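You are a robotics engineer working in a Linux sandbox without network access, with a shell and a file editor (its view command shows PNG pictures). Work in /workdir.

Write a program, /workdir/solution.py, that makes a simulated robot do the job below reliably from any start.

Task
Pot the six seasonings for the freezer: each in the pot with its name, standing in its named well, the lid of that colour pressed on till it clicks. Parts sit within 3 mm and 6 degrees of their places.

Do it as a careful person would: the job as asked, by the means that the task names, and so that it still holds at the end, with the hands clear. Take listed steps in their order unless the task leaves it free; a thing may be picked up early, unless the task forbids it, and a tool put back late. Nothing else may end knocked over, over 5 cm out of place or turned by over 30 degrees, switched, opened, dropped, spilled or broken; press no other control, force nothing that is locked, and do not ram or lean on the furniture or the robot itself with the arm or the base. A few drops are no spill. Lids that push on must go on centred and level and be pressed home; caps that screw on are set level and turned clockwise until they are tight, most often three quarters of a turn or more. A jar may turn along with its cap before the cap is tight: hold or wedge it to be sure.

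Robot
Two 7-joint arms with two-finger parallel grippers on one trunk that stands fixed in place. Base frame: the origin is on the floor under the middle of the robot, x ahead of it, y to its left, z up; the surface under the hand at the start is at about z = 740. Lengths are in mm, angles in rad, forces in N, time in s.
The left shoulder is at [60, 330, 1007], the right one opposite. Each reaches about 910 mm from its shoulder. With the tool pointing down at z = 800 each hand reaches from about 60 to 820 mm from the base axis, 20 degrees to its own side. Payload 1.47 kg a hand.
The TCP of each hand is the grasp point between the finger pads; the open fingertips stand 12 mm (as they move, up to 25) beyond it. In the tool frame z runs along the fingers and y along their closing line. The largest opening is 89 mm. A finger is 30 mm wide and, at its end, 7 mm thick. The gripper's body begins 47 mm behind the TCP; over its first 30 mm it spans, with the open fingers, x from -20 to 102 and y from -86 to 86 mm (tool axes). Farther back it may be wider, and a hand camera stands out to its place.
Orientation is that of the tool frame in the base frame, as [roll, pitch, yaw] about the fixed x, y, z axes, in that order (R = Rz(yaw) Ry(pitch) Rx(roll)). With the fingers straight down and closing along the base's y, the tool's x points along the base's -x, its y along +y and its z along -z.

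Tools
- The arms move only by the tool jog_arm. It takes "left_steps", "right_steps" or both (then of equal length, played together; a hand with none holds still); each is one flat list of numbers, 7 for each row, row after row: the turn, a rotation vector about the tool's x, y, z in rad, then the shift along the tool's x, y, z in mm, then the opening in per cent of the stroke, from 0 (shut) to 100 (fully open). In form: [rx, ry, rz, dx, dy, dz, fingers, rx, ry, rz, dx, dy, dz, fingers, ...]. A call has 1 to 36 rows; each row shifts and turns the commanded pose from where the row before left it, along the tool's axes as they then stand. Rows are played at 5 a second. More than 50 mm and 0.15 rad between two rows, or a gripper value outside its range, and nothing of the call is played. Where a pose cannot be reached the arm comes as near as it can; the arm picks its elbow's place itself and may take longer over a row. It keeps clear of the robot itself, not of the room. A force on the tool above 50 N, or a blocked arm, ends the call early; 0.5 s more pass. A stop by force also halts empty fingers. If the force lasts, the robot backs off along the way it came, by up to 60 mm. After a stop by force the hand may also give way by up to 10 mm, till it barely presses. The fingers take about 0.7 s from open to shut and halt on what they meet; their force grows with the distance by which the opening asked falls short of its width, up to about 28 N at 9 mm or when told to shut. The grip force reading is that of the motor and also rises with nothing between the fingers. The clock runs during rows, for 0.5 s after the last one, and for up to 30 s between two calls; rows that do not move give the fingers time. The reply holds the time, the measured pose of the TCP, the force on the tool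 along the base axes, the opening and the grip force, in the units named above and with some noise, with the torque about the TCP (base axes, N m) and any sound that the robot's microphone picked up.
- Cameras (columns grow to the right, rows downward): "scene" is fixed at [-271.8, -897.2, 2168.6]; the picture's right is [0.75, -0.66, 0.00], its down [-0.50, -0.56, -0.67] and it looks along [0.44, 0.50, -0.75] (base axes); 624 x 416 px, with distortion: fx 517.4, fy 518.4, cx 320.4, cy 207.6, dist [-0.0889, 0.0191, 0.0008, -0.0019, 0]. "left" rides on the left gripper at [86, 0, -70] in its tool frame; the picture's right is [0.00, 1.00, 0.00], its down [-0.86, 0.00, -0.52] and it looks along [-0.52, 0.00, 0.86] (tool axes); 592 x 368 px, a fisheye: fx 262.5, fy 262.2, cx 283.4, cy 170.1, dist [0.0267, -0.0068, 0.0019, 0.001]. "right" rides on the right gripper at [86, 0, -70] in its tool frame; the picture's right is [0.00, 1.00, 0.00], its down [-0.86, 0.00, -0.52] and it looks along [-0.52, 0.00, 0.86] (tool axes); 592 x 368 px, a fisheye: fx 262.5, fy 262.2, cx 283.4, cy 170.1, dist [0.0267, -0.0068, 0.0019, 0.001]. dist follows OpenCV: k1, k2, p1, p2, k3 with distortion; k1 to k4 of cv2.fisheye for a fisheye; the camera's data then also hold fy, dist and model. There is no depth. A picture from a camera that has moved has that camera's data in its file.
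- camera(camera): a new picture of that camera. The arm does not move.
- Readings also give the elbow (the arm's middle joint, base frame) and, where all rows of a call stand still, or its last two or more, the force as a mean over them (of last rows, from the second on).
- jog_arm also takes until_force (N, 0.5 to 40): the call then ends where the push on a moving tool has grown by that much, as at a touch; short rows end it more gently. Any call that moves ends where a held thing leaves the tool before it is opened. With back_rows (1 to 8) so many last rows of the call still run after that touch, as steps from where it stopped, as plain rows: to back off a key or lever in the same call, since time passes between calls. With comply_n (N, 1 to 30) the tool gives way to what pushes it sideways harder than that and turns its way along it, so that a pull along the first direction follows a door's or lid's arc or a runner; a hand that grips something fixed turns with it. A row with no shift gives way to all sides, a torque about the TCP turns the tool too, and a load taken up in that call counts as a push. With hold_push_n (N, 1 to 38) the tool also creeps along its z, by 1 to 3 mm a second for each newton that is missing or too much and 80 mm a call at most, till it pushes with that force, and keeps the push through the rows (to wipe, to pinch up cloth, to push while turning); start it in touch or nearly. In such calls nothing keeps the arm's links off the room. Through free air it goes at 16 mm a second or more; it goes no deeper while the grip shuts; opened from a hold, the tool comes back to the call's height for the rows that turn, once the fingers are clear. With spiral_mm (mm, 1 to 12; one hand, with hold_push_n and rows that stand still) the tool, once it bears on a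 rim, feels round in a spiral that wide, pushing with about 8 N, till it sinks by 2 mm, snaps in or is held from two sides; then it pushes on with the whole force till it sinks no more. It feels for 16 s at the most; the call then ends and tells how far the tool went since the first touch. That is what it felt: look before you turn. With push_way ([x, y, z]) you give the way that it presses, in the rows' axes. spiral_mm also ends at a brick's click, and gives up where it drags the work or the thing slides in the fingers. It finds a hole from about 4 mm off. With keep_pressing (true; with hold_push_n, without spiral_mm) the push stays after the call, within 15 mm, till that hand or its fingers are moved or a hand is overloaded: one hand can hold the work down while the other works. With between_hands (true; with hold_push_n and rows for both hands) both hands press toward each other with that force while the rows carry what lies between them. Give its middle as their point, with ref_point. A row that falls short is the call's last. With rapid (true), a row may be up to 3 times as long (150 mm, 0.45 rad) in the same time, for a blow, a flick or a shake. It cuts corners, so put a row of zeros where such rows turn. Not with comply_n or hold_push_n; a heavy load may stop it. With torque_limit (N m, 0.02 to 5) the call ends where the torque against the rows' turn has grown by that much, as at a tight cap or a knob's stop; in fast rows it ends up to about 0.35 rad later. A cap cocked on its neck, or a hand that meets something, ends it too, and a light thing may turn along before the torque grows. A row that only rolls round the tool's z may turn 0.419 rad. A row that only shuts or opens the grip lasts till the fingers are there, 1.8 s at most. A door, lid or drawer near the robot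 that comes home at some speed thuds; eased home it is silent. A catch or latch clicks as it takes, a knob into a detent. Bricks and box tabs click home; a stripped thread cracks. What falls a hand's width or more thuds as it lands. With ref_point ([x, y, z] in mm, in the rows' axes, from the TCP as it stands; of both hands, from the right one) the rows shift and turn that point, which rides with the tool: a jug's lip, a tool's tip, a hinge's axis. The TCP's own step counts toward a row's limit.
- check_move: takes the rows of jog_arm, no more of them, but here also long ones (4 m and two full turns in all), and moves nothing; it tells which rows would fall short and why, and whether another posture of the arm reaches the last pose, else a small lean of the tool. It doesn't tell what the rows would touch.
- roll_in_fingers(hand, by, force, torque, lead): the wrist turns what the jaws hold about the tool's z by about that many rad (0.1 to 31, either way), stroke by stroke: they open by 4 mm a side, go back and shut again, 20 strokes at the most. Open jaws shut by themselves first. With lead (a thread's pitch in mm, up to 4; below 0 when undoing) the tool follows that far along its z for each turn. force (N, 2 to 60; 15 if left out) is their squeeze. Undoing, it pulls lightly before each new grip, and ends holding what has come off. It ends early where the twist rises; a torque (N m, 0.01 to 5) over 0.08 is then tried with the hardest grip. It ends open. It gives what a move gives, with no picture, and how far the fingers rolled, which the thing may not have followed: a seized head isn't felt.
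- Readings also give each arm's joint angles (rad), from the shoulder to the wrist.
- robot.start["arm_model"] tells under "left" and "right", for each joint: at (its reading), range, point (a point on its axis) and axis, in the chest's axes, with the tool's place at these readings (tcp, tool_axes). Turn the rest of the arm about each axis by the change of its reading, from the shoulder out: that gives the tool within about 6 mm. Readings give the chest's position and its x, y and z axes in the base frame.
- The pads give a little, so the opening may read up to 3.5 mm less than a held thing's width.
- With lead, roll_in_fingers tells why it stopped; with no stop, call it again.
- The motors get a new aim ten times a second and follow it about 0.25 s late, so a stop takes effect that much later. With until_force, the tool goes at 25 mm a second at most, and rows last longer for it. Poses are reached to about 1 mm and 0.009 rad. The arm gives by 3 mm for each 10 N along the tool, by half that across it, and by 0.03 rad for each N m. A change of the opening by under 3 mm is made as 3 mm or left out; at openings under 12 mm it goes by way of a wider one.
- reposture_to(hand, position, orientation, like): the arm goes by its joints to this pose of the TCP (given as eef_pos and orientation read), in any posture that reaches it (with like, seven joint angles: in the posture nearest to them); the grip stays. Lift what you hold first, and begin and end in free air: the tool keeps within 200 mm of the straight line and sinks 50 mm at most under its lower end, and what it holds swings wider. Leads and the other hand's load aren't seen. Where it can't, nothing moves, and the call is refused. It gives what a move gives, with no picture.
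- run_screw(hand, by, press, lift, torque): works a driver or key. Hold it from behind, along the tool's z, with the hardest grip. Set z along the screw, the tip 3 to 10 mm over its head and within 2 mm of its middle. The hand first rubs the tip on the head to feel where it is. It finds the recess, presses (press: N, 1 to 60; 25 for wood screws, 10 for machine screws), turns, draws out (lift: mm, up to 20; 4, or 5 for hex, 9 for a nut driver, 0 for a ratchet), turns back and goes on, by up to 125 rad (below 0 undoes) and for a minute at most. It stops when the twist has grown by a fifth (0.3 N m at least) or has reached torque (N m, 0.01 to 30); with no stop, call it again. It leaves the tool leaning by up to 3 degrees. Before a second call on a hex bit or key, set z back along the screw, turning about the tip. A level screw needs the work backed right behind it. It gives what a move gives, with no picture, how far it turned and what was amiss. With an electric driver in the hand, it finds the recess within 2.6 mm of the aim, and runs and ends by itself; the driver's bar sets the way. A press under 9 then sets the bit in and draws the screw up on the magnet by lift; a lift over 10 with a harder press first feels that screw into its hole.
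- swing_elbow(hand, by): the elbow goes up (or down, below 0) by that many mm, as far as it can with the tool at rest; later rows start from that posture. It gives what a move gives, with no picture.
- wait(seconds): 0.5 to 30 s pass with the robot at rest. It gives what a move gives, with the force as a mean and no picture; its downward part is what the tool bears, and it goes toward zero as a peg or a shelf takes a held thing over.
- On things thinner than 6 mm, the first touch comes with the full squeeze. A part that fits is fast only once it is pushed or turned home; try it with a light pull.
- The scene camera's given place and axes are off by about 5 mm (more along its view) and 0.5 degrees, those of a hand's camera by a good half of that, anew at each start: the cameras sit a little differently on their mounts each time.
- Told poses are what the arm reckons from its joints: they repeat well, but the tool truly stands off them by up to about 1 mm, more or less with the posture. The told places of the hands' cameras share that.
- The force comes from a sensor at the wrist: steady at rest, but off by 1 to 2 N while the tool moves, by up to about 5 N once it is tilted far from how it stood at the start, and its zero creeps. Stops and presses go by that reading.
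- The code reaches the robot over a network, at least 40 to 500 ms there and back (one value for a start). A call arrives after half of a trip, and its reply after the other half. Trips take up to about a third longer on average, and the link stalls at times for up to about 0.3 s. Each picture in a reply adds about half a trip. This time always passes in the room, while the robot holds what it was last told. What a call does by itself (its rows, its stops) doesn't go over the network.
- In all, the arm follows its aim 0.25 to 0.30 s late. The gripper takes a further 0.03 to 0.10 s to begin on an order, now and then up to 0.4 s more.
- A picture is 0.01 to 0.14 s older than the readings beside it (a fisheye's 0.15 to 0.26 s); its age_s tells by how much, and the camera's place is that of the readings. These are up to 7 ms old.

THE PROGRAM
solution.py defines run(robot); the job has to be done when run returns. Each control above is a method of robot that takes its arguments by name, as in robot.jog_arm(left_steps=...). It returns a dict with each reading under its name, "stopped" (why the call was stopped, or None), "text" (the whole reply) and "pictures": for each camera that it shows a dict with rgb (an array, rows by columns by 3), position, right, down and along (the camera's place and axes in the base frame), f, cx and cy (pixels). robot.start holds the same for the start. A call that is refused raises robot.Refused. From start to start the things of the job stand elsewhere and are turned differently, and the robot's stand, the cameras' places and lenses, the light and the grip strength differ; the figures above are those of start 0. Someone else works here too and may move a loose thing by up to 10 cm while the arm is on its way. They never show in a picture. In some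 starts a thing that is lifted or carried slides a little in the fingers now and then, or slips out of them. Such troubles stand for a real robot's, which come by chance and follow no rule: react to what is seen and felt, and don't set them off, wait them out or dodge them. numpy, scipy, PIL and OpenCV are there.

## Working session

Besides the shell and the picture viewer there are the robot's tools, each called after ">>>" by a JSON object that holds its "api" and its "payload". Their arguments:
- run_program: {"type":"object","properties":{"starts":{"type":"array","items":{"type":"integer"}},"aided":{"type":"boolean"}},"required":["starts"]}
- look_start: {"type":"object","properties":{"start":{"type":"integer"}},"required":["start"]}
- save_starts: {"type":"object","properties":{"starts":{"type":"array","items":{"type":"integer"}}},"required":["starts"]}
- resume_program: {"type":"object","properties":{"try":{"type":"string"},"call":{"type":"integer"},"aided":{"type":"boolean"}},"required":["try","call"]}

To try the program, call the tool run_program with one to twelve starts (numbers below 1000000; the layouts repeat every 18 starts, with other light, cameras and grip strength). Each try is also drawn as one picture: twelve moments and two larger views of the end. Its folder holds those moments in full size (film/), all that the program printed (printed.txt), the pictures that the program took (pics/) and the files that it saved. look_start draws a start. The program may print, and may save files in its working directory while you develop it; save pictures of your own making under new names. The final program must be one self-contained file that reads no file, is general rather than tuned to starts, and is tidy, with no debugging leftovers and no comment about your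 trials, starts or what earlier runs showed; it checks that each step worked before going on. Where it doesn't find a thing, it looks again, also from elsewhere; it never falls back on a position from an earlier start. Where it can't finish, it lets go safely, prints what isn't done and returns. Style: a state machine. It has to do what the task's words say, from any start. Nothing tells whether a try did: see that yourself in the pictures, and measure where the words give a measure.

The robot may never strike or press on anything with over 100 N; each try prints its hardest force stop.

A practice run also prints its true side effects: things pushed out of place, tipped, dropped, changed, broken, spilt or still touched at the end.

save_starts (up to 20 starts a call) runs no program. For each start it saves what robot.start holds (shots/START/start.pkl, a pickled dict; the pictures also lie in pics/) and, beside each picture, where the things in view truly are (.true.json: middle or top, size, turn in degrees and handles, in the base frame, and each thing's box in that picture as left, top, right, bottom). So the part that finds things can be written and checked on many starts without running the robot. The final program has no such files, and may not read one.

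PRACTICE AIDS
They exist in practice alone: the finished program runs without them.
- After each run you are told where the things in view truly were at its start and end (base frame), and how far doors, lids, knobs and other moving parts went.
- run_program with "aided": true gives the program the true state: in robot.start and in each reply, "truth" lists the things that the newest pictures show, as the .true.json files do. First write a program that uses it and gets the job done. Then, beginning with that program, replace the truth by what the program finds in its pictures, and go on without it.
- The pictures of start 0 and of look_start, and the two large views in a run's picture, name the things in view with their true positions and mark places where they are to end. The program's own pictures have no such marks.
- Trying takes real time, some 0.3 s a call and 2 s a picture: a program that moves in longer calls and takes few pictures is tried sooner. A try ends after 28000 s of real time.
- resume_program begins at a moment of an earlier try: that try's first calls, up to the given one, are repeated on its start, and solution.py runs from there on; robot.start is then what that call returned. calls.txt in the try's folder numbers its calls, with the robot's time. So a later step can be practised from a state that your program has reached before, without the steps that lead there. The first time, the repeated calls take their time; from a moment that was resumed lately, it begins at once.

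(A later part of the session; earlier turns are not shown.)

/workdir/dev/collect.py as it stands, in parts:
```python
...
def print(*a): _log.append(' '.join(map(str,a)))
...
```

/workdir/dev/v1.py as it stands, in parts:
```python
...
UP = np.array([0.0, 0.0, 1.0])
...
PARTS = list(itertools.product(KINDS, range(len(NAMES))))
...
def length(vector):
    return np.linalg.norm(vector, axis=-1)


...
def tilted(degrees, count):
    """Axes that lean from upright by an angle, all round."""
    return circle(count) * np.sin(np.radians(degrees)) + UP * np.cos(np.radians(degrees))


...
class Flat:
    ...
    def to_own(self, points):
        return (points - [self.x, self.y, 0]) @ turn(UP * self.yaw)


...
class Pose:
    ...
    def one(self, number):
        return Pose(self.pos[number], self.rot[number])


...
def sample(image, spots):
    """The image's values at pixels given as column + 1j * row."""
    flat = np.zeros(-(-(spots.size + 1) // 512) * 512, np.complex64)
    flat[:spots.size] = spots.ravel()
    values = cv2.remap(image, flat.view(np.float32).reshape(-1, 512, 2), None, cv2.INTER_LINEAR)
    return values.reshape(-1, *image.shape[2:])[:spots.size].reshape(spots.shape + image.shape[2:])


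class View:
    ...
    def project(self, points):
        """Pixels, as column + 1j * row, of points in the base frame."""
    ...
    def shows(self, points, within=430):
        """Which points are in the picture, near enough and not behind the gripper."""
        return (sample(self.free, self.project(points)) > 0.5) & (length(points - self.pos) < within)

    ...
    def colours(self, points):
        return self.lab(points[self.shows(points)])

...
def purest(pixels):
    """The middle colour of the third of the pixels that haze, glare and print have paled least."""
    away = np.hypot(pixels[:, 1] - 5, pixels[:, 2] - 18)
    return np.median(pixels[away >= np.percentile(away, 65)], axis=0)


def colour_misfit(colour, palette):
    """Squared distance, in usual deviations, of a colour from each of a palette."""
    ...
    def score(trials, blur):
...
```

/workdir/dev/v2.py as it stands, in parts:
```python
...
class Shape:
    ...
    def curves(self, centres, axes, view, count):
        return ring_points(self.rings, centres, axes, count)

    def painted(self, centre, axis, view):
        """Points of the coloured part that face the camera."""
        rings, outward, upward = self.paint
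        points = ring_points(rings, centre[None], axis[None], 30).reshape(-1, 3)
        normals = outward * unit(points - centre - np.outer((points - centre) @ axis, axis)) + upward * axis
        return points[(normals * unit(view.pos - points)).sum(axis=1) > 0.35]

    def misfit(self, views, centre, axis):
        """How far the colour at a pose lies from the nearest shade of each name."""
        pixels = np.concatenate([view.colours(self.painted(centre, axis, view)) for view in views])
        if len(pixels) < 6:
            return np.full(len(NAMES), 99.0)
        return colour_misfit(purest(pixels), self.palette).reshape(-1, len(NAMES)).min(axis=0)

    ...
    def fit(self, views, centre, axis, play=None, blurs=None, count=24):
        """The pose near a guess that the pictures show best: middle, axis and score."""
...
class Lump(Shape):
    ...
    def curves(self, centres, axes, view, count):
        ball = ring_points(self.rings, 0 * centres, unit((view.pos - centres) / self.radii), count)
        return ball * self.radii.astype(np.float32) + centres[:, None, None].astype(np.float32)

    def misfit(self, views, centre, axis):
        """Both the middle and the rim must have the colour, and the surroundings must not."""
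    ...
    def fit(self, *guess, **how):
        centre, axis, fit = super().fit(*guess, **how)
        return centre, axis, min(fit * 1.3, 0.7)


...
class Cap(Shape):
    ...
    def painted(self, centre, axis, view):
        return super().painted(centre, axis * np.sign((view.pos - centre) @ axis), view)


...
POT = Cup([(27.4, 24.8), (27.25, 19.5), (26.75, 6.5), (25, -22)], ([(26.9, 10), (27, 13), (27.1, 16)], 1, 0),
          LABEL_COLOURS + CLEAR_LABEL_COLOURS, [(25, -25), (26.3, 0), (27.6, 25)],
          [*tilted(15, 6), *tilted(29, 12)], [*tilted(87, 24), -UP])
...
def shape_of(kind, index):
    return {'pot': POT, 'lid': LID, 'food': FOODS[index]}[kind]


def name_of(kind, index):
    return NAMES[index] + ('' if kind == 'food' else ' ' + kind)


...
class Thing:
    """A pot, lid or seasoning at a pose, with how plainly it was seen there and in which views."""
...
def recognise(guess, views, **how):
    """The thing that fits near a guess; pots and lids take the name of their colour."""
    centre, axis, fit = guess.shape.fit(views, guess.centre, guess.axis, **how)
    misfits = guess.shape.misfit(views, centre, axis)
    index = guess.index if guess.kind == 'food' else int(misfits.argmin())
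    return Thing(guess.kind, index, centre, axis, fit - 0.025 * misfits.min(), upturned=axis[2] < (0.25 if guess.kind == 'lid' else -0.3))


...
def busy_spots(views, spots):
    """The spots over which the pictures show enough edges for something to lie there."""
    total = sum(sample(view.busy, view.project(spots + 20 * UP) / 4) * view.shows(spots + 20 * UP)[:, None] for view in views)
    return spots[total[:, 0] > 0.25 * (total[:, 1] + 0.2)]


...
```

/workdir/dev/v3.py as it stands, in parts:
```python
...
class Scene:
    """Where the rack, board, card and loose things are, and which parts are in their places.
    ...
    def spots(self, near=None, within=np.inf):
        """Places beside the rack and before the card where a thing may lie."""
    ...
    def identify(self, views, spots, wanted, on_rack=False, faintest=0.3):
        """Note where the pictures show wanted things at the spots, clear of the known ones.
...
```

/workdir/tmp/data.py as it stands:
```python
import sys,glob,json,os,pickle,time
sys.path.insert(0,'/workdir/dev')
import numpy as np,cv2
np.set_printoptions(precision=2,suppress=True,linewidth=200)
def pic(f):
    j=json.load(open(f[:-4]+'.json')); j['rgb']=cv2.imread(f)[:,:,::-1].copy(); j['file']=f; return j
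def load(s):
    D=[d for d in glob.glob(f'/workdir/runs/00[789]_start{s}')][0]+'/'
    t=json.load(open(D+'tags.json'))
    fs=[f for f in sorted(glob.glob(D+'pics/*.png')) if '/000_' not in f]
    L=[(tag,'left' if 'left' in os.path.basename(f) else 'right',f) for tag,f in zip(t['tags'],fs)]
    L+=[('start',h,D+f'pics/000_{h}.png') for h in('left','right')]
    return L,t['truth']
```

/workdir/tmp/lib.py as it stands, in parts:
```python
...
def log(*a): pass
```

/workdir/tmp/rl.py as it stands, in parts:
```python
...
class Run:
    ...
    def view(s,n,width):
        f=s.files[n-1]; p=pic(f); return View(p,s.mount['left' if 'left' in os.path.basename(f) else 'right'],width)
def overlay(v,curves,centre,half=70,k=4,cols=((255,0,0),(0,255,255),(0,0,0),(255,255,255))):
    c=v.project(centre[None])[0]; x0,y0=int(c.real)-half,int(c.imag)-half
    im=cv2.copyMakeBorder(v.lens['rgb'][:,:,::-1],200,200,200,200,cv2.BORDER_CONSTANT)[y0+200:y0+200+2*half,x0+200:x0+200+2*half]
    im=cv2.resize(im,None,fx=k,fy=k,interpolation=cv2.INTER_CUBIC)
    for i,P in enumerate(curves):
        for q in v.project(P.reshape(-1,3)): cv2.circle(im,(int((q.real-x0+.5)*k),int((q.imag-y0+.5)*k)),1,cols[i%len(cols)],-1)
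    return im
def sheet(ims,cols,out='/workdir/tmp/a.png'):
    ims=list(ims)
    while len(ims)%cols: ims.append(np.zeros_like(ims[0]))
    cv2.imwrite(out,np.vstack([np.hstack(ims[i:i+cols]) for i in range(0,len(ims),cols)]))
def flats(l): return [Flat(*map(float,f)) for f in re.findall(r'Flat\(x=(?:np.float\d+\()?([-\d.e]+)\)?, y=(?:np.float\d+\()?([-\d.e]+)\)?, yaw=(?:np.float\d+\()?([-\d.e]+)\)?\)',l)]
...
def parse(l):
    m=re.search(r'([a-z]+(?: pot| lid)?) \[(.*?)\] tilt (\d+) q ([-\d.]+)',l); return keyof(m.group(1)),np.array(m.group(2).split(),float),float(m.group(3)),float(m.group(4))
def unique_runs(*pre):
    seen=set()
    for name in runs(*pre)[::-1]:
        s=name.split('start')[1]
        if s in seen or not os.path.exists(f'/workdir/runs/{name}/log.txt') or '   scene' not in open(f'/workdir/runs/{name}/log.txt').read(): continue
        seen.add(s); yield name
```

```bash
cd /workdir && tail -c +29001 dev/v5.py; cat tmp/rl.py; cat tmp/q7.py; cat build.sh
```

```text
from lib import *
import re
class Run:
    def __init__(s,name):
        s.d=f'/workdir/runs/{name}/'; s.log=open(s.d+'log.txt').read().split('\n')
        s.files=[f for f in sorted(glob.glob(s.d+'pics/*.png'),key=lambda f:int(os.path.basename(f).split('_')[0])) if '/000_' not in f]
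        m=[np.array(re.search(r'\[(.*?)\]',l).group(1).split(),float)/[1,1,1,1e3,1e3,1e3] for l in s.log if l.startswith('   mount')]
        s.mount={'left':m[-2],'right':m[-1]}
    def view(s,n,width):
        f=s.files[n-1]; p=pic(f); return View(p,s.mount['left' if 'left' in os.path.basename(f) else 'right'],width)
def overlay(v,curves,centre,half=70,k=4,cols=((255,0,0),(0,255,255),(0,0,0),(255,255,255))):
    c=v.project(centre[None])[0]; x0,y0=int(c.real)-half,int(c.imag)-half
    im=cv2.copyMakeBorder(v.lens['rgb'][:,:,::-1],200,200,200,200,cv2.BORDER_CONSTANT)[y0+200:y0+200+2*half,x0+200:x0+200+2*half]
    im=cv2.resize(im,None,fx=k,fy=k,interpolation=cv2.INTER_CUBIC)
    for i,P in enumerate(curves):
        for q in v.project(P.reshape(-1,3)): cv2.circle(im,(int((q.real-x0+.5)*k),int((q.imag-y0+.5)*k)),1,cols[i%len(cols)],-1)
    return im
def sheet(ims,cols,out='/workdir/tmp/a.png'):
    ims=list(ims)
    while len(ims)%cols: ims.append(np.zeros_like(ims[0]))
    cv2.imwrite(out,np.vstack([np.hstack(ims[i:i+cols]) for i in range(0,len(ims),cols)]))
def flats(l): return [Flat(*map(float,f)) for f in re.findall(r'Flat\(x=(?:np.float\d+\()?([-\d.e]+)\)?, y=(?:np.float\d+\()?([-\d.e]+)\)?, yaw=(?:np.float\d+\()?([-\d.e]+)\)?\)',l)]
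def keyof(s):
    w=s.split(); return None if w[0]=='None' else (w[1] if len(w)>1 else 'food',NAMES.index(w[0]))
def moments(r):
    """for each picture: n, state, key, scene, width"""
    sc=None; st=key=None; w={'left':88.7,'right':88.7}
    for l in r.log:
        if l.startswith('   scene'): f=flats(l)+[None]; sc=Scene(*f[:3])
        elif re.match('[a-z]',l):
            s2,k2=l.split(' ',1)
            if st=='verify' and s2=='choose': sc.placed.add(key)
            st,key=s2,keyof(k2)
        elif l.startswith('   rack'):
            a=np.array(re.search(r'\[(.*?)\]',l).group(1).split(),float)
            if float(l.split()[-1])>0.3: sc.rack=Flat(a[0],a[1],np.radians(a[2]))
        elif l.startswith('   jog'): w[l.split()[1]]=float(re.search(r' w ([\d.]+)',l).group(1))
        elif l.startswith('   PIC') and sc:
            n=int(l.split()[1]); yield n,st,key,sc,w['left' if 'left' in os.path.basename(r.files[n-1]) else 'right']
def runs(*pre): return sorted(d for d in os.listdir('/workdir/runs') if d.startswith(pre))
def _gains(s):
    if not hasattr(s,'g'):
        rack=flats([l for l in s.log if l.startswith('   scene')][0])[0]; s.g={}
        for h in('left','right'):
            vs=[View(pic(f),s.mount[h],88.7) for f in s.files[:18] if h in os.path.basename(f)]
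            s.g[h]=white_gains(rack,[v for v in vs if v.shows(well_places(rack),330).sum()>=3])
    return s.g
def _view(s,n,width):
    f=s.files[n-1]; h='left' if 'left' in os.path.basename(f) else 'right'; return View(pic(f),s.mount[h],width,_gains(s)[h])
Run.view=_view
def parse(l):
    m=re.search(r'([a-z]+(?: pot| lid)?) \[(.*?)\] tilt (\d+) q ([-\d.]+)',l); return keyof(m.group(1)),np.array(m.group(2).split(),float),float(m.group(3)),float(m.group(4))
def unique_runs(*pre):
    seen=set()
    for name in runs(*pre)[::-1]:
        s=name.split('start')[1]
        if s in seen or not os.path.exists(f'/workdir/runs/{name}/log.txt') or '   scene' not in open(f'/workdir/runs/{name}/log.txt').read(): continue
        seen.add(s); yield name
from rl import *
np.set_printoptions(precision=1,suppress=True,linewidth=200)
def show(t): return f'{name_of(*t.key)} {t.centre.round(1)} ax {t.axis.round(2)*100} q {t.quality:.2f}'
ims=[]
for name,key,c in (('021_start50',('pot',1),(354,399,773)),('021_start49',('pot',4),(525,475,771))):
    c=np.array(c,float); r=Run(name); vs=[r.view(n,88.7) for n in range(1,19)]; f=flats([l for l in r.log if l.startswith('   scene')][0])+[None]; sc=Scene(*f[:3])
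    best=max((recognise(Thing('pot',0,c,a),vs) for a in [UP,*tilted(20,8)]),key=lambda t:t.quality); print(name,'best',show(best),POT.misfit(vs,best.centre,best.axis))
    sp=busy_spots(vs,sc.spots()); print(' nearest busy spot',length((sp-c)[:,:2]).min())
    _d=detect
    def detect(kind,index,views,spots,tries,any_way):
        f=_d(kind,index,views,spots,tries,any_way)
        if kind=='pot': print('  ',any_way,tries,[show(t) for t in f if t.quality<0.5 or length(t.centre-c)<40])
        return f
    import lib; lib.detect=detect
    sc.identify(vs,sc.spots(),PARTS); lib.detect=detect=_d
    near=sorted([v for v in vs if v.shows(c)],key=lambda v:length(v.pos-c))[:4]
    ims+=[overlay(v,[POT.curves(best.centre[None],best.axis[None],v,24)],c,half=55,k=2) for v in near]
sheet(ims,4)
#!/bin/bash
# build.sh dev|final|drop CHANCE KINDS
cd /workdir
if [ "$1" = final ]; then cat dev/v[0-9].py | grep -v '#DEV' > solution.py; else cat dev/v[0-9].py dev/devlog.py > solution.py; fi
if [ "$1" = drop ]; then cat dev/devdrop.py >> solution.py; echo "DROP_CHANCE, DROP_KINDS = $2, '$3'" >> solution.py; fi
python -c "import ast;ast.parse(open('solution.py').read())" && wc -l solution.py
```

```bash
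cd /workdir && grep -v '^   jog' runs/026_start129/log.txt | cut -c1-200 | sed -n 1,75p; ls runs/026_start129; cat tmp/lib.py
```

```text
prepare None
   reposture left [ 370.  480. 1000.] err [-0.7  0.3  0.2] [-0.354, -0.452, -0.084, 2.377, -0.038, 1.215, -2.407] []
   reposture right [ 370. -480. 1000.] err [-0.3 -0.3  0. ] [-0.354, -0.452, -0.084, 2.377, -0.038, 1.215, -2.41] []
survey None
   PIC 1 cpu 1
   PIC 2 cpu 1
   PIC 3 cpu 1
   PIC 4 cpu 1
   PIC 5 cpu 1
   PIC 6 cpu 1
   PIC 7 cpu 1
   PIC 8 cpu 1
   PIC 9 cpu 1
   mount [ 1.56  4.24  1.55  2.16 -5.28  1.72] 0.9043948084872651 Flat(x=np.float64(406.0503683286819), y=np.float64(30.047803035347812), yaw=np.float64(0.06454605736211812))
   gains [1.   1.   1.01]
   PIC 10 cpu 3
   PIC 11 cpu 3
   PIC 12 cpu 3
   PIC 13 cpu 3
   PIC 14 cpu 3
   PIC 15 cpu 3
   PIC 16 cpu 3
   PIC 17 cpu 3
   PIC 18 cpu 3
   mount [-2.66 -1.83 -0.12 -4.43 -0.58  0.73] 0.8886106337733956 Flat(x=np.float64(407.5977152265377), y=np.float64(29.947319336457326), yaw=np.float64(0.0647541663910007))
   gains [1.02 1.   1.01]
   scene Flat(x=np.float64(407.5977152265377), y=np.float64(29.947319336457326), yaw=np.float64(0.0647541663910007)) Flat(x=np.float64(456.42622850961084), y=np.float64(33.18569663830725), yaw=np.floa
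    chilli lid [ 527.8 -349.   760.6] tilt 1 q 1.09
    shallot lid [ 513.  -168.3  760.5] tilt 1 q 1.06
    turmeric lid [ 616.2 -271.9  760.9] tilt 1 q 1.05
    lime lid [ 398.3 -427.4  751.7] tilt 6 q 0.93
    garlic lid [ 413.1 -171.9  760.9] tilt 2 q 0.92
    ginger lid [ 322.7 -160.3  761.2] tilt 1 q 0.72
    shallot pot [615.3 348.7 774.3] tilt 25 q 0.75
    chilli pot [395.1 325.6 778. ] tilt 1 q 0.68
    garlic pot [453.  450.1 778.8] tilt 2 q 0.67
    ginger pot [487.2 330.3 778.2] tilt 0 q 0.66
    lime pot [314.7 403.5 778.5] tilt 1 q 0.59
    chilli [579.6  28.2 768.2] tilt 0 q 0.68
    lime [ 584.2 -192.9  769.7] tilt 0 q 0.66
    shallot [561.  188.6 764.7] tilt 0 q 0.59
    turmeric [ 514.4 -253.5  759.3] tilt 0 q 0.66
    garlic [ 364.8 -241.4  766.1] tilt 0 q 0.57
    ginger [563.4 110.1 759.7] tilt 0 q 0.64
choose None
search_all turmeric pot
   PIC 19 cpu 46
   PIC 20 cpu 46
   PIC 21 cpu 46
   PIC 22 cpu 46
   PIC 23 cpu 46
   PIC 24 cpu 46
   PIC 25 cpu 46
   reposture right [ 490.1 -278.4  930. ] err [-0.5 -0.2 -0.4] [0.564, -0.089, -0.435, 2.243, -0.049, 0.977, -2.484] []
   PIC 26 cpu 46
   PIC 27 cpu 46
   PIC 28 cpu 46
   PIC 29 cpu 46
   PIC 30 cpu 46
   PIC 31 cpu 47
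   PIC 32 cpu 47
   PIC 33 cpu 47
   PIC 34 cpu 47
    chilli lid [ 528.  -348.8  760.9] tilt 1 q 1.07
    shallot lid [ 513.1 -168.3  760.6] tilt 1 q 1.01
    turmeric lid [ 616.1 -271.8  761.3] tilt 2 q 1.00
    lime lid [ 398.3 -427.1  752. ] tilt 5 q 0.91
    ginger lid [ 323.5 -160.5  761.1] tilt 1 q 0.88
    garlic lid [ 413.3 -171.7  760.8] tilt 1 q 0.85
    chilli pot [394.8 325.6 778.1] tilt 1 q 0.67
    lime pot [314.7 403.5 778.8] tilt 1 q 0.67
    ginger pot [487.9 330.3 778.2] tilt 1 q 0.66
    shallot pot [614.9 348.8 774.6] tilt 25 q 0.65
    chilli [579.9  28.  768.6] tilt 0 q 0.67
    lime [ 584.1 -192.7  769.5] tilt 0 q 0.66
calls.txt
film
film.png
log.txt
pics
printed.txt
solution.py
from data import *
import warnings
exec(''.join(open(f).read() for f in sorted(glob.glob('/workdir/dev/v[0-9].py'))))
cal=pickle.load(open('/workdir/tmp/cal.pkl','rb'))
def views(s,tags,hand=None):
    L,T=load(s); return [View(pic(f),cal[s,h][1],88.7) for t,h,f in L if t in tags and hand in(None,h)],T
TN={'food':['bonnet chilli','garlic head','ginger piece','lime','shallot','turmeric piece'],'pot':[n+' pot' for n in NAMES],'lid':[n+' lid' for n in 'red white yellow green purple orange'.split()]}
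def err(t,T):
    n=TN[t.kind][t.index]
    if n not in T: return None
    return t.centre+(t.axis*6 if t.kind=='lid' else 0)-T[n]['centre'], np.degrees(angle_between(t.axis,UP))-T[n]['tilt']
def log(*a): pass
```

View /workdir/runs/026_start129/film.png

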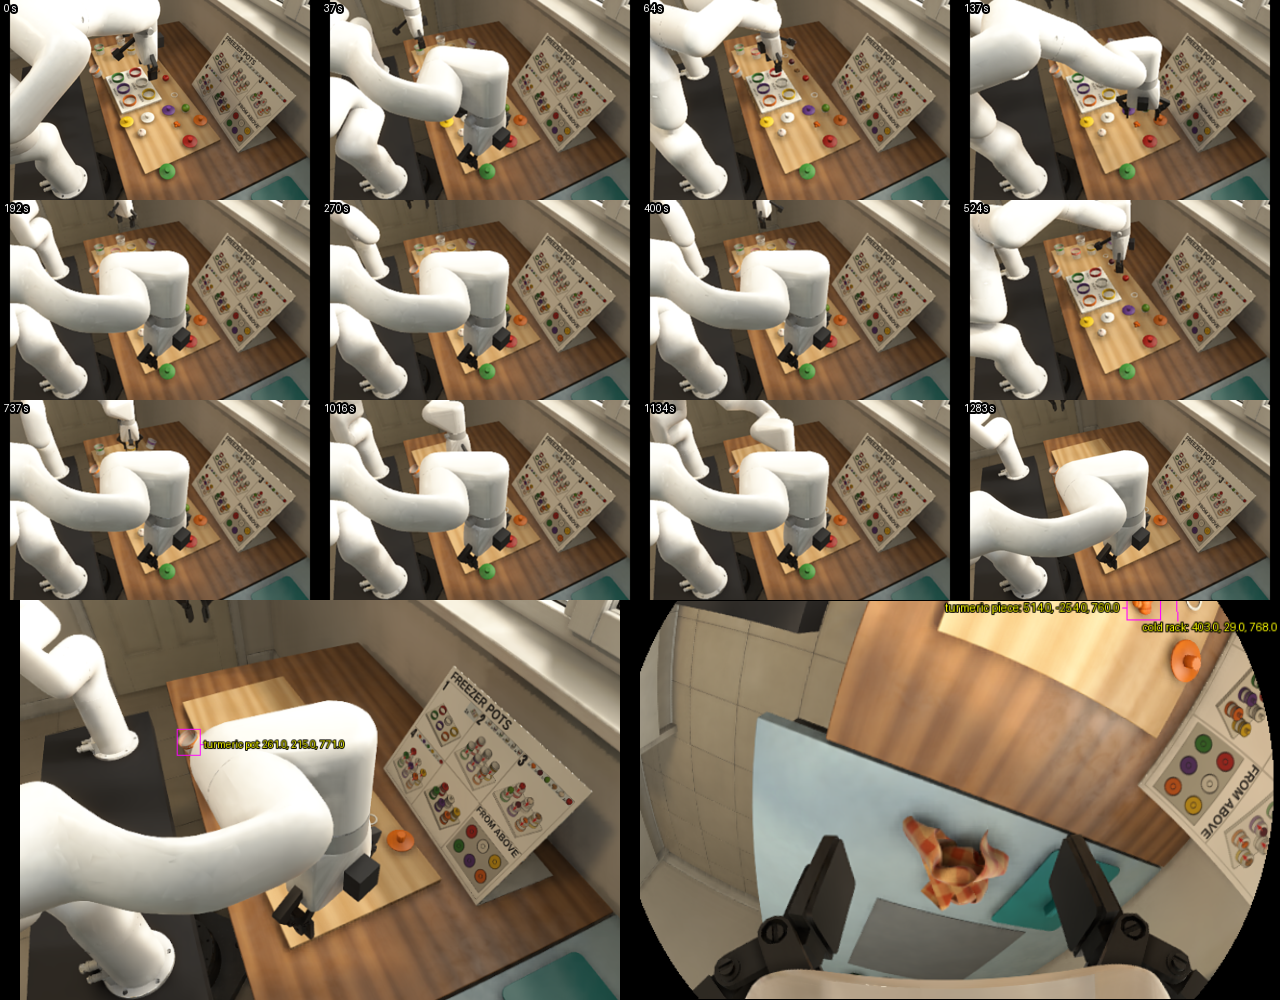

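```bash
cd /workdir/tmp && cat > q8.py <<'E'
from rl import *
import lib
np.set_printoptions(precision=1,suppress=True,linewidth=200)
def show(t): return f'{name_of(*t.key)} {t.centre.round(1)} ax {t.axis.round(2)*100} q {t.quality:.2f}'
ims=[]
for name,key,c in (('026_start129',('pot',5),(261,215,771)),):
    c=np.array(c,float); r=Run(name); vs=[r.view(n,88.7) for n in range(1,19)]; f=flats([l for l in r.log if l.startswith('   scene')][0])+[None]; sc=Scene(*f[:3])
    print(sc.board, sc.board.to_own(c))
    best=max((recognise(Thing('pot',0,c,a),vs) for a in [UP,*tilted(20,8)]),key=lambda t:t.quality); print(name,'best',show(best),POT.misfit(vs,best.centre,best.axis))
    px=np.concatenate([v.colours(POT.painted(best.centre,best.axis,v)) for v in vs]); p=purest(px); print(len(px),p,np.hypot(p[1],p[2]),np.degrees(np.arctan2(p[2],p[1])))
    sp=busy_spots(vs,sc.spots()); print(' nearest busy spot',length((sp-c)[:,:2]).min())
    _d=detect
    def detect(kind,index,views,spots,stances,tries):
        f=_d(kind,index,views,spots,stances,tries)
        if kind=='pot': print('  ',len(stances),tries,[show(t) for t in f if t.quality<0.5 or length(t.centre-c)<40])
        return f
    lib.detect=detect
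    sc.identify(vs,sc.spots(),PARTS); lib.detect=detect=_d
    near=sorted([v for v in vs if v.shows(c)],key=lambda v:length(v.pos-c))[:8]
    for v in near: print(round(length(v.pos-c)), POT.score(best.centre[None],best.axis[None],[v],0,24), POT.misfit([v],best.centre,best.axis))
    ims+=[overlay(v,[],c,half=55,k=3) for v in near]
sheet(ims,4)
E
python q8.py; grep -v '^   jog\|PIC' ../runs/026_start129/log.txt | grep -n 'faint\|turmeric pot' | cut -c1-200
```

```text
Flat(x=456.42622850961084, y=33.18569663830725, yaw=0.06544984694978735) [-183.1  194.2  771. ]
026_start129 best ginger pot [260.4 214.3 773.2] ax [-33.  -3.  95.] q 0.53 [ 84.   60.9   2.5  54.8 197.5  33.2]
92 [85.1 -0.9 55.8] 55.756622 90.883125
 nearest busy spot 0.2371463933109993
   20 14 ['ginger pot [260.4 214.3 773.2] ax [-32.  -3.  95.] q 0.53']
   20 4 ['ginger pot [260.4 214.3 773.2] ax [-32.  -3.  95.] q 0.53']
   50 4 ['turmeric pot [304.  -37.5 769.1] ax [-100.   -7.    4.] q 0.05', 'ginger pot [260.3 214.4 773.1] ax [-32.  -3.  95.] q 0.51', 'turmeric pot [259.5 398.7 774.1] ax [-100.    1.   -0.] q 0.09', 'turmeric pot [307.1 -86.2 766.1] ax [-100.   -7.    4.] q 0.10']
223 [0.4] [99. 99. 99. 99. 99. 99.]
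268 [0.5] [107.2  75.7   6.7  46.7 209.9  49.5]
274 [0.4] [112.4  78.6   8.4  44.7 211.2  53.6]
275 [0.3] [ 39.7  72.1   9.4 115.8 215.8   5.1]
363 [0.5] [ 35.   61.    9.1 104.2 192.9   4.8]
28:search_all turmeric pot
47:   faint False
49:recover turmeric pot
50:choose turmeric pot
51:search_all turmeric pot
71:   faint False
73:recover turmeric pot
74:choose turmeric pot
75:search_all turmeric pot
93:   faint False
95:recover turmeric pot
96:choose turmeric pot
97:search_all turmeric pot
115:   faint False
117:recover turmeric pot
118:choose turmeric pot
119:search_all turmeric pot
138:   faint turmeric pot [259.4 421.  766. ] tilt 90 q 0.20
139:choose turmeric pot
236:approach turmeric pot
238:   alone turmeric pot [257.5 429.8 769.5] tilt 98 q 0.14 joint turmeric pot [259.5 421.3 765.6] tilt 89 q 0.04
239:   alone turmeric pot [260.5 423.8 764.9] tilt 87 q 0.36 joint turmeric pot [260.3 423.6 765. ] tilt 87 q 0.17
241:recover turmeric pot
242:choose turmeric pot
```

View /workdir/tmp/a.png

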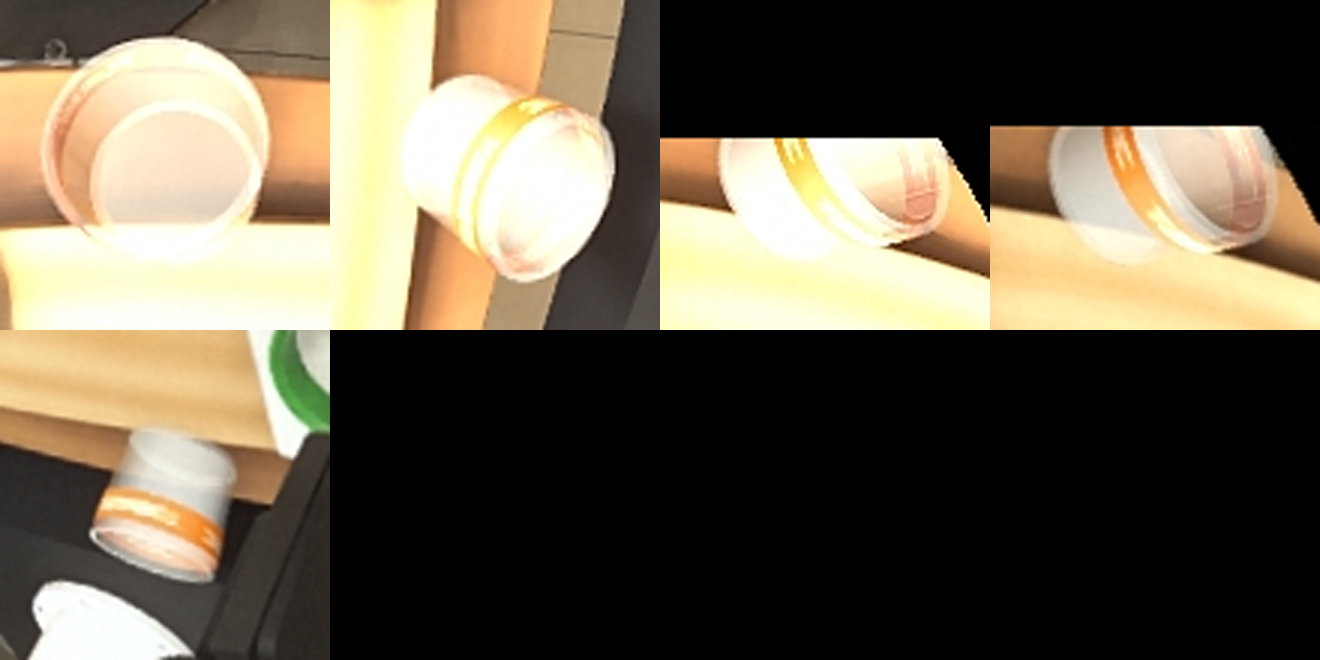

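```bash
cd /workdir/tmp && cat > c1.py <<'E'
from rl import *
import sys,pickle
part=int(sys.argv[1]); out=[]
for name in list(unique_runs('01','02'))[part::2]:
    try:
        r=Run(name); k=[i for i,l in enumerate(r.log) if l.startswith('   scene')][0]
        n=sum(l.startswith('   PIC') for l in r.log[:k])
        vs=[r.view(i,88.7) for i in range(n-17,n+1)]
    except Exception as e: print(name,e); continue
    things=[]
    for l in r.log[k+1:k+19]:
        if not l.startswith('    '): break
        things.append(parse(l))
    if name=='026_start129': things.append((('pot',5),np.array([260.4,214.3,773.2]),19,0.5))
    for key,c,tilt,q in things:
        sh=shape_of(*key)
        if key[0]=='food': ax=UP
        else:
            c,ax,_=max((sh.fit(vs,c,a) for a in ([UP] if tilt<8 else tilted(tilt,6))),key=lambda t:t[2])
        rec=[]
        for v in vs:
            if key[0]=='food':
                rim=sh.curves(c[None],None,v,16)[0,0]-c; P=np.concatenate([c+0.4*rim,c+0.85*rim])
            else: P=sh.painted(c,ax,v)
            P=P[v.shows(P)]
            if len(P): rec.append((length(v.pos-c),v.gains,sample(v.rgb,v.project(P))))
        out.append((name,key,c,ax,rec))
pickle.dump(out,open(f'c1_{part}.pkl','wb')); print(len(out))
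E
time (OMP_NUM_THREADS=1 python c1.py 0 & OMP_NUM_THREADS=1 python c1.py 1; wait)
```

```text
573
558
real	2m59.744s
user	5m46.612s
sys	0m1.247s
```

```bash
cd /workdir/tmp && cat > c2.py <<'E'
from rl import *
import pickle
np.set_printoptions(precision=1,suppress=True,linewidth=200)
D=pickle.load(open('c1_0.pkl','rb'))+pickle.load(open('c1_1.pkl','rb'))
def lab(px,g): return cv2.cvtColor(np.minimum(px[None]*g/255,g.min()).astype(np.float32),cv2.COLOR_RGB2Lab)[0]
for name,key,c,ax,rec in D:
    if name=='026_start129' and key in(('pot',5),('pot',2),('lid',5),('lid',2)):
        print(key)
        for d,g,px in rec: print('  ',round(d),len(px),np.percentile(px,20,axis=0),np.median(px,axis=0),'clipped',(px.max(axis=1)>=250).mean().round(2))
def mis(sh,L): return colour_misfit(purest(L),sh.palette).reshape(-1,6).min(axis=0)
def strat(rec,how):
    L=np.concatenate([lab(px,g) for d,g,px in rec]); R=np.concatenate([px for d,g,px in rec])
    if how=='all': return L
    if how[0]=='unclipped':
        ok=R.max(axis=1)<how[1]
        return L[ok] if ok.sum()>=max(6,how[2]*len(ok)) else L
for kind in('pot','lid'):
  for how in ['all',('unclipped',250,0),('unclipped',250,0.15),('unclipped',253,0.15),('unclipped',245,0.15),('unclipped',250,0.3)]:
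    res=[]
    for name,key,c,ax,rec in D:
        if key[0]!=kind: continue
        m=mis(shape_of(*key),strat(rec,how)); own=m[key[1]]; oth=np.delete(m,key[1]).min()
        res.append((oth-own,own,name,key[1]))
    print(kind,how,'own 99%',np.percentile([r[1] for r in res],[50,95,99,100]),[(round(a),round(b),n[4:],i) for a,b,n,i in sorted(res)[:6]])
E
python c2.py
```

```text
('lid', 5)
   396 60 [228. 123.  46.] [237. 134.  60.] clipped 0.23
   257 60 [244.8 128.8  49.8] [251. 137.  63.] clipped 0.57
   439 19 [252.6 157.6  91.6] [254. 165. 110.] clipped 0.95
   303 60 [224.  124.8  60. ] [229.  135.5  77. ] clipped 0.1
   351 60 [212.6 114.   39.8] [221.5 121.5  58. ] clipped 0.0
('lid', 2)
   286 60 [254.  254.  121.6] [255. 255. 199.] clipped 0.98
   331 60 [254.  246.   63.2] [255.  254.5 106.5] clipped 0.98
   282 60 [254.  245.6 109.2] [255. 255. 147.] clipped 0.95
   330 48 [254.  238.8  98.4] [254. 254. 155.] clipped 0.85
   349 29 [250.  244.2 112.2] [251. 248. 126.] clipped 0.97
   259 60 [254.  248.4  94.4] [255.  255.  138.5] clipped 0.98
   306 21 [254. 254. 168.] [255. 255. 185.] clipped 1.0
   260 60 [254.  241.2  77.4] [255. 254. 141.] clipped 0.98
('pot', 2)
   400 33 [175.8 124.2  27.6] [222. 163.  39.] clipped 0.18
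   368 32 [145.6 100.4  18.2] [183.  138.   28.5] clipped 0.19
   320 19 [177.  122.2  26.8] [208. 152.  44.] clipped 0.16
   331 27 [161.  106.2  22.8] [193. 133.  43.] clipped 0.19
   343 27 [177.4 118.4  31.2] [209. 150.  39.] clipped 0.22
   299 27 [201.4 151.2  40.8] [238. 197.  68.] clipped 0.19
   404 33 [157.  115.4  21.4] [174. 135.  29.] clipped 0.0
('pot', 5)
   272 19 [252.6 241.8 123.6] [254. 252. 171.] clipped 0.89
   266 30 [252.6 230.  129.4] [254.  253.5 197. ] clipped 0.87
   273 21 [247. 179.  90.] [254. 201. 123.] clipped 0.67
   362 22 [245.4 182.2 105. ] [251.  206.5 144.5] clipped 0.55
pot all own 99% [ 0.3  1.6  3.5 33.7] [(-31, 34, 'start129', 5), (6, 2, 'start50', 2), (6, 3, 'start164', 2), (7, 1, 'start7', 5), (7, 1, 'start1', 5), (7, 1, 'start154', 0)]
pot ('unclipped', 250, 0) own 99% [0.3 1.6 3.4 8.7] [(4, 9, 'start129', 1), (6, 2, 'start50', 2), (6, 3, 'start164', 2), (7, 1, 'start7', 5), (7, 1, 'start1', 5), (7, 1, 'start154', 0)]
pot ('unclipped', 250, 0.15) own 99% [0.3 1.6 3.4 8.7] [(4, 9, 'start129', 1), (6, 2, 'start50', 2), (6, 3, 'start164', 2), (7, 1, 'start7', 5), (7, 1, 'start1', 5), (7, 1, 'start154', 0)]
pot ('unclipped', 253, 0.15) own 99% [ 0.3  1.6  4.1 31.1] [(-30, 31, 'start129', 5), (5, 9, 'start129', 1), (6, 2, 'start50', 2), (6, 3, 'start164', 2), (7, 1, 'start7', 5), (7, 1, 'start1', 5)]
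pot ('unclipped', 245, 0.15) own 99% [ 0.3  1.5  3.7 33.7] [(-31, 34, 'start129', 5), (3, 9, 'start129', 1), (6, 2, 'start50', 2), (6, 3, 'start164', 2), (7, 1, 'start7', 5), (7, 1, 'start1', 5)]
pot ('unclipped', 250, 0.3) own 99% [ 0.3  1.6  3.8 33.7] [(-31, 34, 'start129', 5), (4, 9, 'start129', 1), (6, 2, 'start50', 2), (6, 3, 'start164', 2), (7, 1, 'start7', 5), (7, 1, 'start1', 5)]
lid all own 99% [0.3 1.8 4.3 7.1] [(15, 2, 'start34', 5), (18, 1, 'start3', 5), (18, 3, 'start123', 5), (19, 1, 'start1', 5), (20, 1, 'start39', 5), (22, 0, 'start46', 0)]
lid ('unclipped', 250, 0) own 99% [0.3 1.6 2.  2.9] [(15, 2, 'start34', 5), (18, 1, 'start3', 5), (19, 1, 'start1', 5), (20, 1, 'start39', 5), (21, 1, 'start44', 5), (21, 1, 'start27', 5)]
lid ('unclipped', 250, 0.15) own 99% [0.3 1.7 2.9 6.2] [(15, 2, 'start34', 5), (18, 1, 'start3', 5), (19, 1, 'start1', 5), (20, 1, 'start39', 5), (21, 1, 'start44', 5), (21, 1, 'start27', 5)]
lid ('unclipped', 253, 0.15) own 99% [0.3 1.5 2.3 6.2] [(15, 2, 'start34', 5), (18, 1, 'start3', 5), (19, 1, 'start1', 5), (20, 1, 'start39', 5), (21, 1, 'start27', 5), (22, 1, 'start167', 5)]
lid ('unclipped', 245, 0.15) own 99% [0.3 1.8 3.1 6.2] [(15, 2, 'start34', 5), (18, 1, 'start3', 5), (18, 3, 'start123', 5), (18, 1, 'start1', 5), (19, 1, 'start44', 5), (20, 1, 'start39', 5)]
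lid ('unclipped', 250, 0.3) own 99% [0.3 1.9 4.3 7.1] [(15, 2, 'start34', 5), (18, 1, 'start3', 5), (18, 3, 'start123', 5), (19, 1, 'start1', 5), (20, 1, 'start39', 5), (21, 1, 'start44', 5)]
```

```bash
cd /workdir/tmp && cat > c3.py <<'E'
from rl import *
import pickle
np.set_printoptions(precision=1,suppress=True,linewidth=200)
D=pickle.load(open('c1_0.pkl','rb'))+pickle.load(open('c1_1.pkl','rb'))
def lab(px,g): return cv2.cvtColor(np.minimum(px[None]*g/255,g.min()).astype(np.float32),cv2.COLOR_RGB2Lab)[0]
def mis(sh,L): return colour_misfit(purest(L),sh.palette).reshape(-1,6).min(axis=0)
def strat(rec,how):
    L=np.concatenate([lab(px,g) for d,g,px in rec])
    if how=='all': return L
    return L[L[:,0]<=max(how[0],np.percentile(L[:,0],how[1]))]
for kind in('pot','lid'):
  for how in ['all',(80,30),(80,20),(75,30),(75,20),(70,30),(70,40),(85,30),(65,50)]:
    res=[];one=[]
    for name,key,c,ax,rec in D:
        if key[0]!=kind: continue
        m=mis(shape_of(*key),strat(rec,how)); own=m[key[1]]; oth=np.delete(m,key[1]).min()
        res.append((oth-own,own,name,key[1]))
        for rr in rec:
            if len(rr[2])>=12:
                m=mis(shape_of(*key),strat([rr],how)); one.append(m.argmin()!=key[1])
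    print(kind,how,'single wrong',sum(one),len(one),'own',np.percentile([r[1] for r in res],[50,95,99,100]),[(round(a),round(b),n[9:],i) for a,b,n,i in sorted(res)[:6]])
E
python c3.py
```

```text
pot all single wrong 17 2162 own [ 0.3  1.6  3.5 33.7] [(-31, 34, '129', 5), (6, 2, '50', 2), (6, 3, '164', 2), (7, 1, '7', 5), (7, 1, '1', 5), (7, 1, '154', 0)]
pot (80, 30) single wrong 17 2162 own [ 0.2  1.6  2.9 10.1] [(2, 10, '129', 1), (6, 2, '50', 2), (6, 3, '164', 2), (7, 1, '7', 5), (7, 1, '1', 5), (7, 1, '154', 0)]
pot (80, 20) single wrong 17 2162 own [0.2 1.6 2.9 9.7] [(2, 10, '129', 1), (6, 2, '50', 2), (6, 3, '164', 2), (7, 1, '7', 5), (7, 1, '1', 5), (7, 1, '154', 0)]
pot (75, 30) single wrong 17 2162 own [ 0.3  1.6  2.8 10.1] [(2, 10, '129', 1), (6, 2, '50', 2), (6, 3, '164', 2), (7, 1, '7', 5), (7, 1, '1', 5), (7, 1, '154', 0)]
pot (75, 20) single wrong 17 2162 own [ 0.3  1.6  2.6 10.6] [(1, 11, '129', 1), (6, 2, '50', 2), (6, 3, '164', 2), (7, 1, '7', 5), (7, 1, '1', 5), (7, 1, '154', 0)]
pot (70, 30) single wrong 17 2162 own [ 0.3  1.7  2.8 10.1] [(2, 10, '129', 1), (6, 2, '50', 2), (6, 2, '164', 2), (7, 1, '7', 5), (7, 1, '1', 5), (7, 1, '154', 0)]
pot (70, 40) single wrong 17 2162 own [ 0.3  1.7  3.  31.1] [(-30, 31, '129', 5), (2, 10, '129', 1), (6, 2, '50', 2), (6, 2, '164', 2), (7, 1, '7', 5), (7, 1, '1', 5)]
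pot (85, 30) single wrong 17 2162 own [ 0.3  1.6  3.1 10.1] [(2, 10, '129', 1), (6, 2, '50', 2), (6, 3, '164', 2), (7, 1, '7', 5), (7, 1, '1', 5), (7, 1, '154', 0)]
pot (65, 50) single wrong 17 2162 own [ 0.3  1.7  2.5 41.4] [(-38, 41, '129', 5), (4, 10, '129', 1), (6, 2, '50', 2), (6, 2, '164', 2), (7, 1, '7', 5), (7, 1, '154', 5)]
lid all single wrong 2 2483 own [0.3 1.8 4.3 7.1] [(15, 2, '34', 5), (18, 1, '3', 5), (18, 3, '123', 5), (19, 1, '1', 5), (20, 1, '39', 5), (22, 0, '46', 0)]
lid (80, 30) single wrong 1 2483 own [0.3 1.9 2.9 4.6] [(15, 2, '34', 5), (18, 1, '3', 5), (19, 1, '1', 5), (20, 1, '39', 5), (22, 0, '46', 0), (23, 1, '154', 0)]
lid (80, 20) single wrong 1 2483 own [0.4 1.9 3.  4.8] [(15, 2, '34', 5), (18, 1, '3', 5), (19, 1, '1', 5), (20, 1, '39', 5), (22, 0, '46', 0), (23, 1, '154', 0)]
lid (75, 30) single wrong 1 2483 own [0.4 2.  3.4 4.6] [(15, 2, '34', 5), (18, 1, '3', 5), (19, 1, '1', 5), (20, 1, '39', 5), (22, 0, '46', 0), (23, 1, '154', 0)]
lid (75, 20) single wrong 1 2483 own [0.4 2.2 3.4 4.8] [(15, 2, '34', 5), (18, 1, '3', 5), (19, 1, '1', 5), (20, 1, '39', 5), (22, 0, '46', 0), (23, 1, '154', 0)]
lid (70, 30) single wrong 1 2483 own [0.4 2.1 3.8 4.6] [(15, 2, '34', 5), (18, 1, '3', 5), (19, 1, '1', 5), (21, 1, '39', 5), (22, 4, '0', 2), (22, 1, '167', 5)]
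lid (70, 40) single wrong 1 2483 own [0.4 2.1 3.3 7.6] [(15, 2, '34', 5), (18, 1, '3', 5), (19, 1, '1', 5), (21, 1, '39', 5), (22, 1, '167', 5), (22, 4, '0', 2)]
lid (85, 30) single wrong 1 2483 own [0.3 1.8 2.9 4.4] [(15, 2, '34', 5), (18, 1, '3', 5), (19, 1, '1', 5), (20, 1, '39', 5), (22, 2, '123', 5), (22, 0, '46', 0)]
lid (65, 50) single wrong 2 2483 own [0.4 1.9 3.4 7.5] [(15, 2, '34', 5), (18, 1, '3', 5), (18, 1, '1', 5), (20, 1, '39', 5), (21, 1, '4', 5), (22, 1, '42', 5)]
```

```bash
cd /workdir/tmp && cat > c4.py <<'E'
from rl import *
import pickle
np.set_printoptions(precision=1,suppress=True,linewidth=200)
D=pickle.load(open('c1_0.pkl','rb'))+pickle.load(open('c1_1.pkl','rb'))
def lab(px,g): return cv2.cvtColor(np.minimum(px[None]*g/255,g.min()).astype(np.float32),cv2.COLOR_RGB2Lab)[0]
def mis(sh,L): return colour_misfit(purest(L),sh.palette).reshape(-1,6).min(axis=0)
def lch(p): return np.array([p[0],np.hypot(p[1],p[2]),np.degrees(np.arctan2(p[2],p[1]))])
for name,key,c,ax,rec in D:
    if name=='026_start129' and key[0]=='pot':
        print(key)
        for d,g,px in rec: L=lab(px,g); print('  ',round(d),len(px),np.median(px,axis=0),'clipped',(px.max(axis=1)>=250).mean().round(2),lch(purest(L)),mis(POT,L))
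n=0
for name,key,c,ax,rec in D:
    if key[0]=='pot':
        for d,g,px in rec:
            L=lab(px,g); m=mis(POT,L)
            if len(px)>=12 and m.argmin()!=key[1]: print(name,key,round(d),len(px),'clipped',(px.max(axis=1)>=250).mean().round(2),lch(purest(L)),m)
E
python c4.py
```

```text
('pot', 4)
   395 25 [160. 117. 146.] clipped 0.0 [ 37.8  39.4 -36.2] [ 78.6 107.4  90.3  90.3   0.1  84. ]
   246 27 [193. 132. 164.] clipped 0.0 [ 61.   32.9 -22.8] [ 56.3  80.5  91.9 102.3   3.2  76.7]
   434 33 [173. 124. 155.] clipped 0.0 [ 53.1  32.2 -26.8] [58.7 76.4 83.2 96.8  2.3 72.3]
   452 17 [187. 127. 171.] clipped 0.06 [ 60.4  34.5 -27.7] [ 64.8  88.1  98.1 106.9   4.1  85.5]
   289 33 [193. 129. 172.] clipped 0.03 [ 56.5  36.  -28.4] [ 67.9  94.6  97.8 110.9   3.2  85.9]
   351 33 [174. 123. 140.] clipped 0.0 [ 40.6  37.9 -30.7] [ 72.2 102.   87.7  91.2   1.1  78.1]
('pot', 0)
   363 30 [241.  141.5  99.5] clipped 0.37 [56.3 76.8 41.4] [  1.  231.5 100.9 265.  261.4  21.5]
   380 30 [241.5 121.   89. ] clipped 0.3 [55.6 67.7 41.6] [  0.9 175.8  78.4 214.6 203.6  14.4]
   298 24 [244.5 155.5 117. ] clipped 0.38 [61.  57.6 46.9] [  3.6 110.8  46.8 161.3 162.9   4.7]
   237 9 [239. 211. 173.] clipped 0.33 [75.1 30.6 59.3] [17.8 16.4 18.2 56.7 66.  11.5]
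   272 22 [243.5 128.5  86.5] clipped 0.32 [62.2 60.1 45.4] [  3.2 125.   54.  176.1 173.2   6.5]
   281 24 [240.  119.5  83.5] clipped 0.08 [58.  72.8 41.2] [  1.1 206.7  91.  244.7 234.2  17.9]
   301 9 [244. 103.  71.] clipped 0.44 [61.8 73.  41.6] [  1.8 206.1  90.2 250.  237.9  16.7]
   367 30 [221.  123.   92.5] clipped 0.27 [43.6 63.2 40.1] [  0.1 157.2  73.3 182.4 171.9  14.7]
   359 30 [225.  107.5  74.5] clipped 0.13 [53.  75.5 38.4] [  0.4 236.2 108.4 258.2 238.5  26.5]
('pot', 1)
   401 33 [248. 216. 167.] clipped 0.48 [99.3  3.  91.1] [54.4  0.4 46.9 41.5 33.1 50.4]
   249 19 [254. 253. 230.] clipped 0.79 [ 99.6   3.4 108.8] [55.7  0.6 46.8 40.3 34.5 51.1]
   303 20 [238. 219. 169.] clipped 0.45 [ 98.2  25.1 106. ] [62.2 15.6 25.1 22.4 76.2 43.5]
   370 3 [154. 117.  80.] clipped 0.0 [51.9 26.9 67.9] [19.4  9.8 11.1 39.4 54.2 11. ]
   247 18 [255. 254. 229.] clipped 0.89 [ 99.6   4.2 111. ] [55.7  0.7 46.  39.3 35.4 50.7]
('pot', 2)
   400 33 [222. 163.  39.] clipped 0.18 [80.7 73.2 85. ] [101.4 113.7   0.6 112.  297.3  33.9]
   368 32 [183.  138.   28.5] clipped 0.19 [92.8 87.9 99.1] [210.3 203.4  16.5  86.5 377.  108.5]
   320 19 [208. 152.  44.] clipped 0.16 [80.5 69.4 82.3] [ 84.4  98.4   1.2 110.6 274.7  24.9]
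   331 27 [193. 133.  43.] clipped 0.19 [84.2 73.2 88. ] [112.8 115.2   1.1 101.3 296.   42. ]
   343 27 [209. 150.  39.] clipped 0.22 [77.6 74.8 80.2] [ 86.9 118.9   2.7 136.1 309.8  23.4]
   299 27 [238. 197.  68.] clipped 0.19 [86.6 70.4 94.5] [128.8 113.6   5.   71.6 273.5  56.9]
   404 33 [174. 135.  29.] clipped 0.0 [64.2 60.1 81.1] [ 61.5  74.    0.5  84.3 216.3  16.7]
('pot', 3)
   362 30 [186.  218.  134.5] clipped 0.33 [ 77.1  66.7 129.5] [208.1 204.4  75.4   3.1 216.7 154.6]
   291 24 [224.5 251.  182. ] clipped 0.5 [ 89.1  60.3 128.7] [183.8 162.5  63.7   5.4 196.4 132.9]
   280 24 [155.  192.   90.5] clipped 0.04 [ 71.5  65.1 127. ] [194.8 186.6  65.2   2.9 209.8 141.4]
   452 22 [129.5 186.5  99.5] clipped 0.05 [ 57.9  53.3 131.2] [153.2 133.6  53.6   0.8 159.4 109.5]
('pot', 5)
   272 19 [254. 252. 171.] clipped 0.89 [92.9 58.7 98.6] [112.4  78.6   8.4  44.7 211.2  53.6]
   266 30 [254.  253.5 197. ] clipped 0.87 [90.7 58.8 96.8] [107.1  76.2   6.4  48.  211.7  49. ]
   273 21 [254. 201. 123.] clipped 0.67 [78.2 59.5 70.2] [ 39.7  72.1   9.4 115.9 215.8   5. ]
   362 22 [251.  206.5 144.5] clipped 0.55 [77.8 55.4 69.4] [ 35.   61.    9.1 104.2 192.9   4.8]
026_start172 ('pot', 3) 267 21 clipped 0.0 [ 44.5  26.7 104.4] [48.1 15.   9.8 10.  63.6 24.5]
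026_start164 ('pot', 3) 267 24 clipped 0.0 [ 32.6  29.5 103.5] [42.5 21.   7.5  8.2 70.2 22.3]
021_start50 ('pot', 3) 288 15 clipped 0.0 [58.9 34.6 99.2] [54.  23.4  8.5 15.7 93.5 30.4]
021_start50 ('pot', 3) 251 16 clipped 0.0 [ 36.5  28.6 101.4] [42.9 17.7  6.8  9.5 69.2 21. ]
021_start50 ('pot', 5) 269 24 clipped 0.67 [86.3 36.5 82.9] [ 43.2  18.    8.5  41.1 107.8  20.8]
018_start30 ('pot', 5) 278 27 clipped 0.22 [81.6 37.3 78.2] [ 36.3  19.    7.6  46.8 107.2  15.8]
018_start30 ('pot', 5) 372 12 clipped 0.0 [83.2 28.2 89.1] [43.3  9.4 13.6 27.3 76.3 26.3]
017_start28 ('pot', 3) 260 21 clipped 0.0 [ 47.   27.1 102.8] [47.2 14.5  9.8 11.8 65.  24.8]
017_start18 ('pot', 3) 262 14 clipped 0.0 [49.9 31.5 98.4] [48.1 18.5  7.3 15.2 80.3 24. ]
015_start7 ('pot', 0) 237 12 clipped 0.0 [44.4 39.1 52.7] [ 6.2 40.7 18.3 78.6 82.8  2.2]
026_start157 ('pot', 0) 246 18 clipped 0.0 [44.9 37.4 47.1] [ 4.7 42.2 23.2 79.8 69.8  4.2]
026_start129 ('pot', 5) 272 19 clipped 0.89 [92.9 58.7 98.6] [112.4  78.6   8.4  44.7 211.2  53.6]
026_start129 ('pot', 5) 266 30 clipped 0.87 [90.7 58.8 96.8] [107.1  76.2   6.4  48.  211.7  49. ]
021_start49 ('pot', 3) 257 21 clipped 0.0 [46.3 28.6 96.4] [42.6 13.8  6.9 15.5 69.1 20.4]
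020_start37 ('pot', 0) 245 12 clipped 0.0 [36.1 34.4 51.2] [ 5.1 32.9 16.6 62.3 64.   3.1]
018_start24 ('pot', 0) 237 13 clipped 0.0 [40.5 37.1 47.4] [ 4.5 42.  22.  75.8 68.9  3.8]
017_start22 ('pot', 3) 262 21 clipped 0.0 [ 55.5  22.7 107.4] [47.2 10.2 16.  11.9 53.6 32.2]
```

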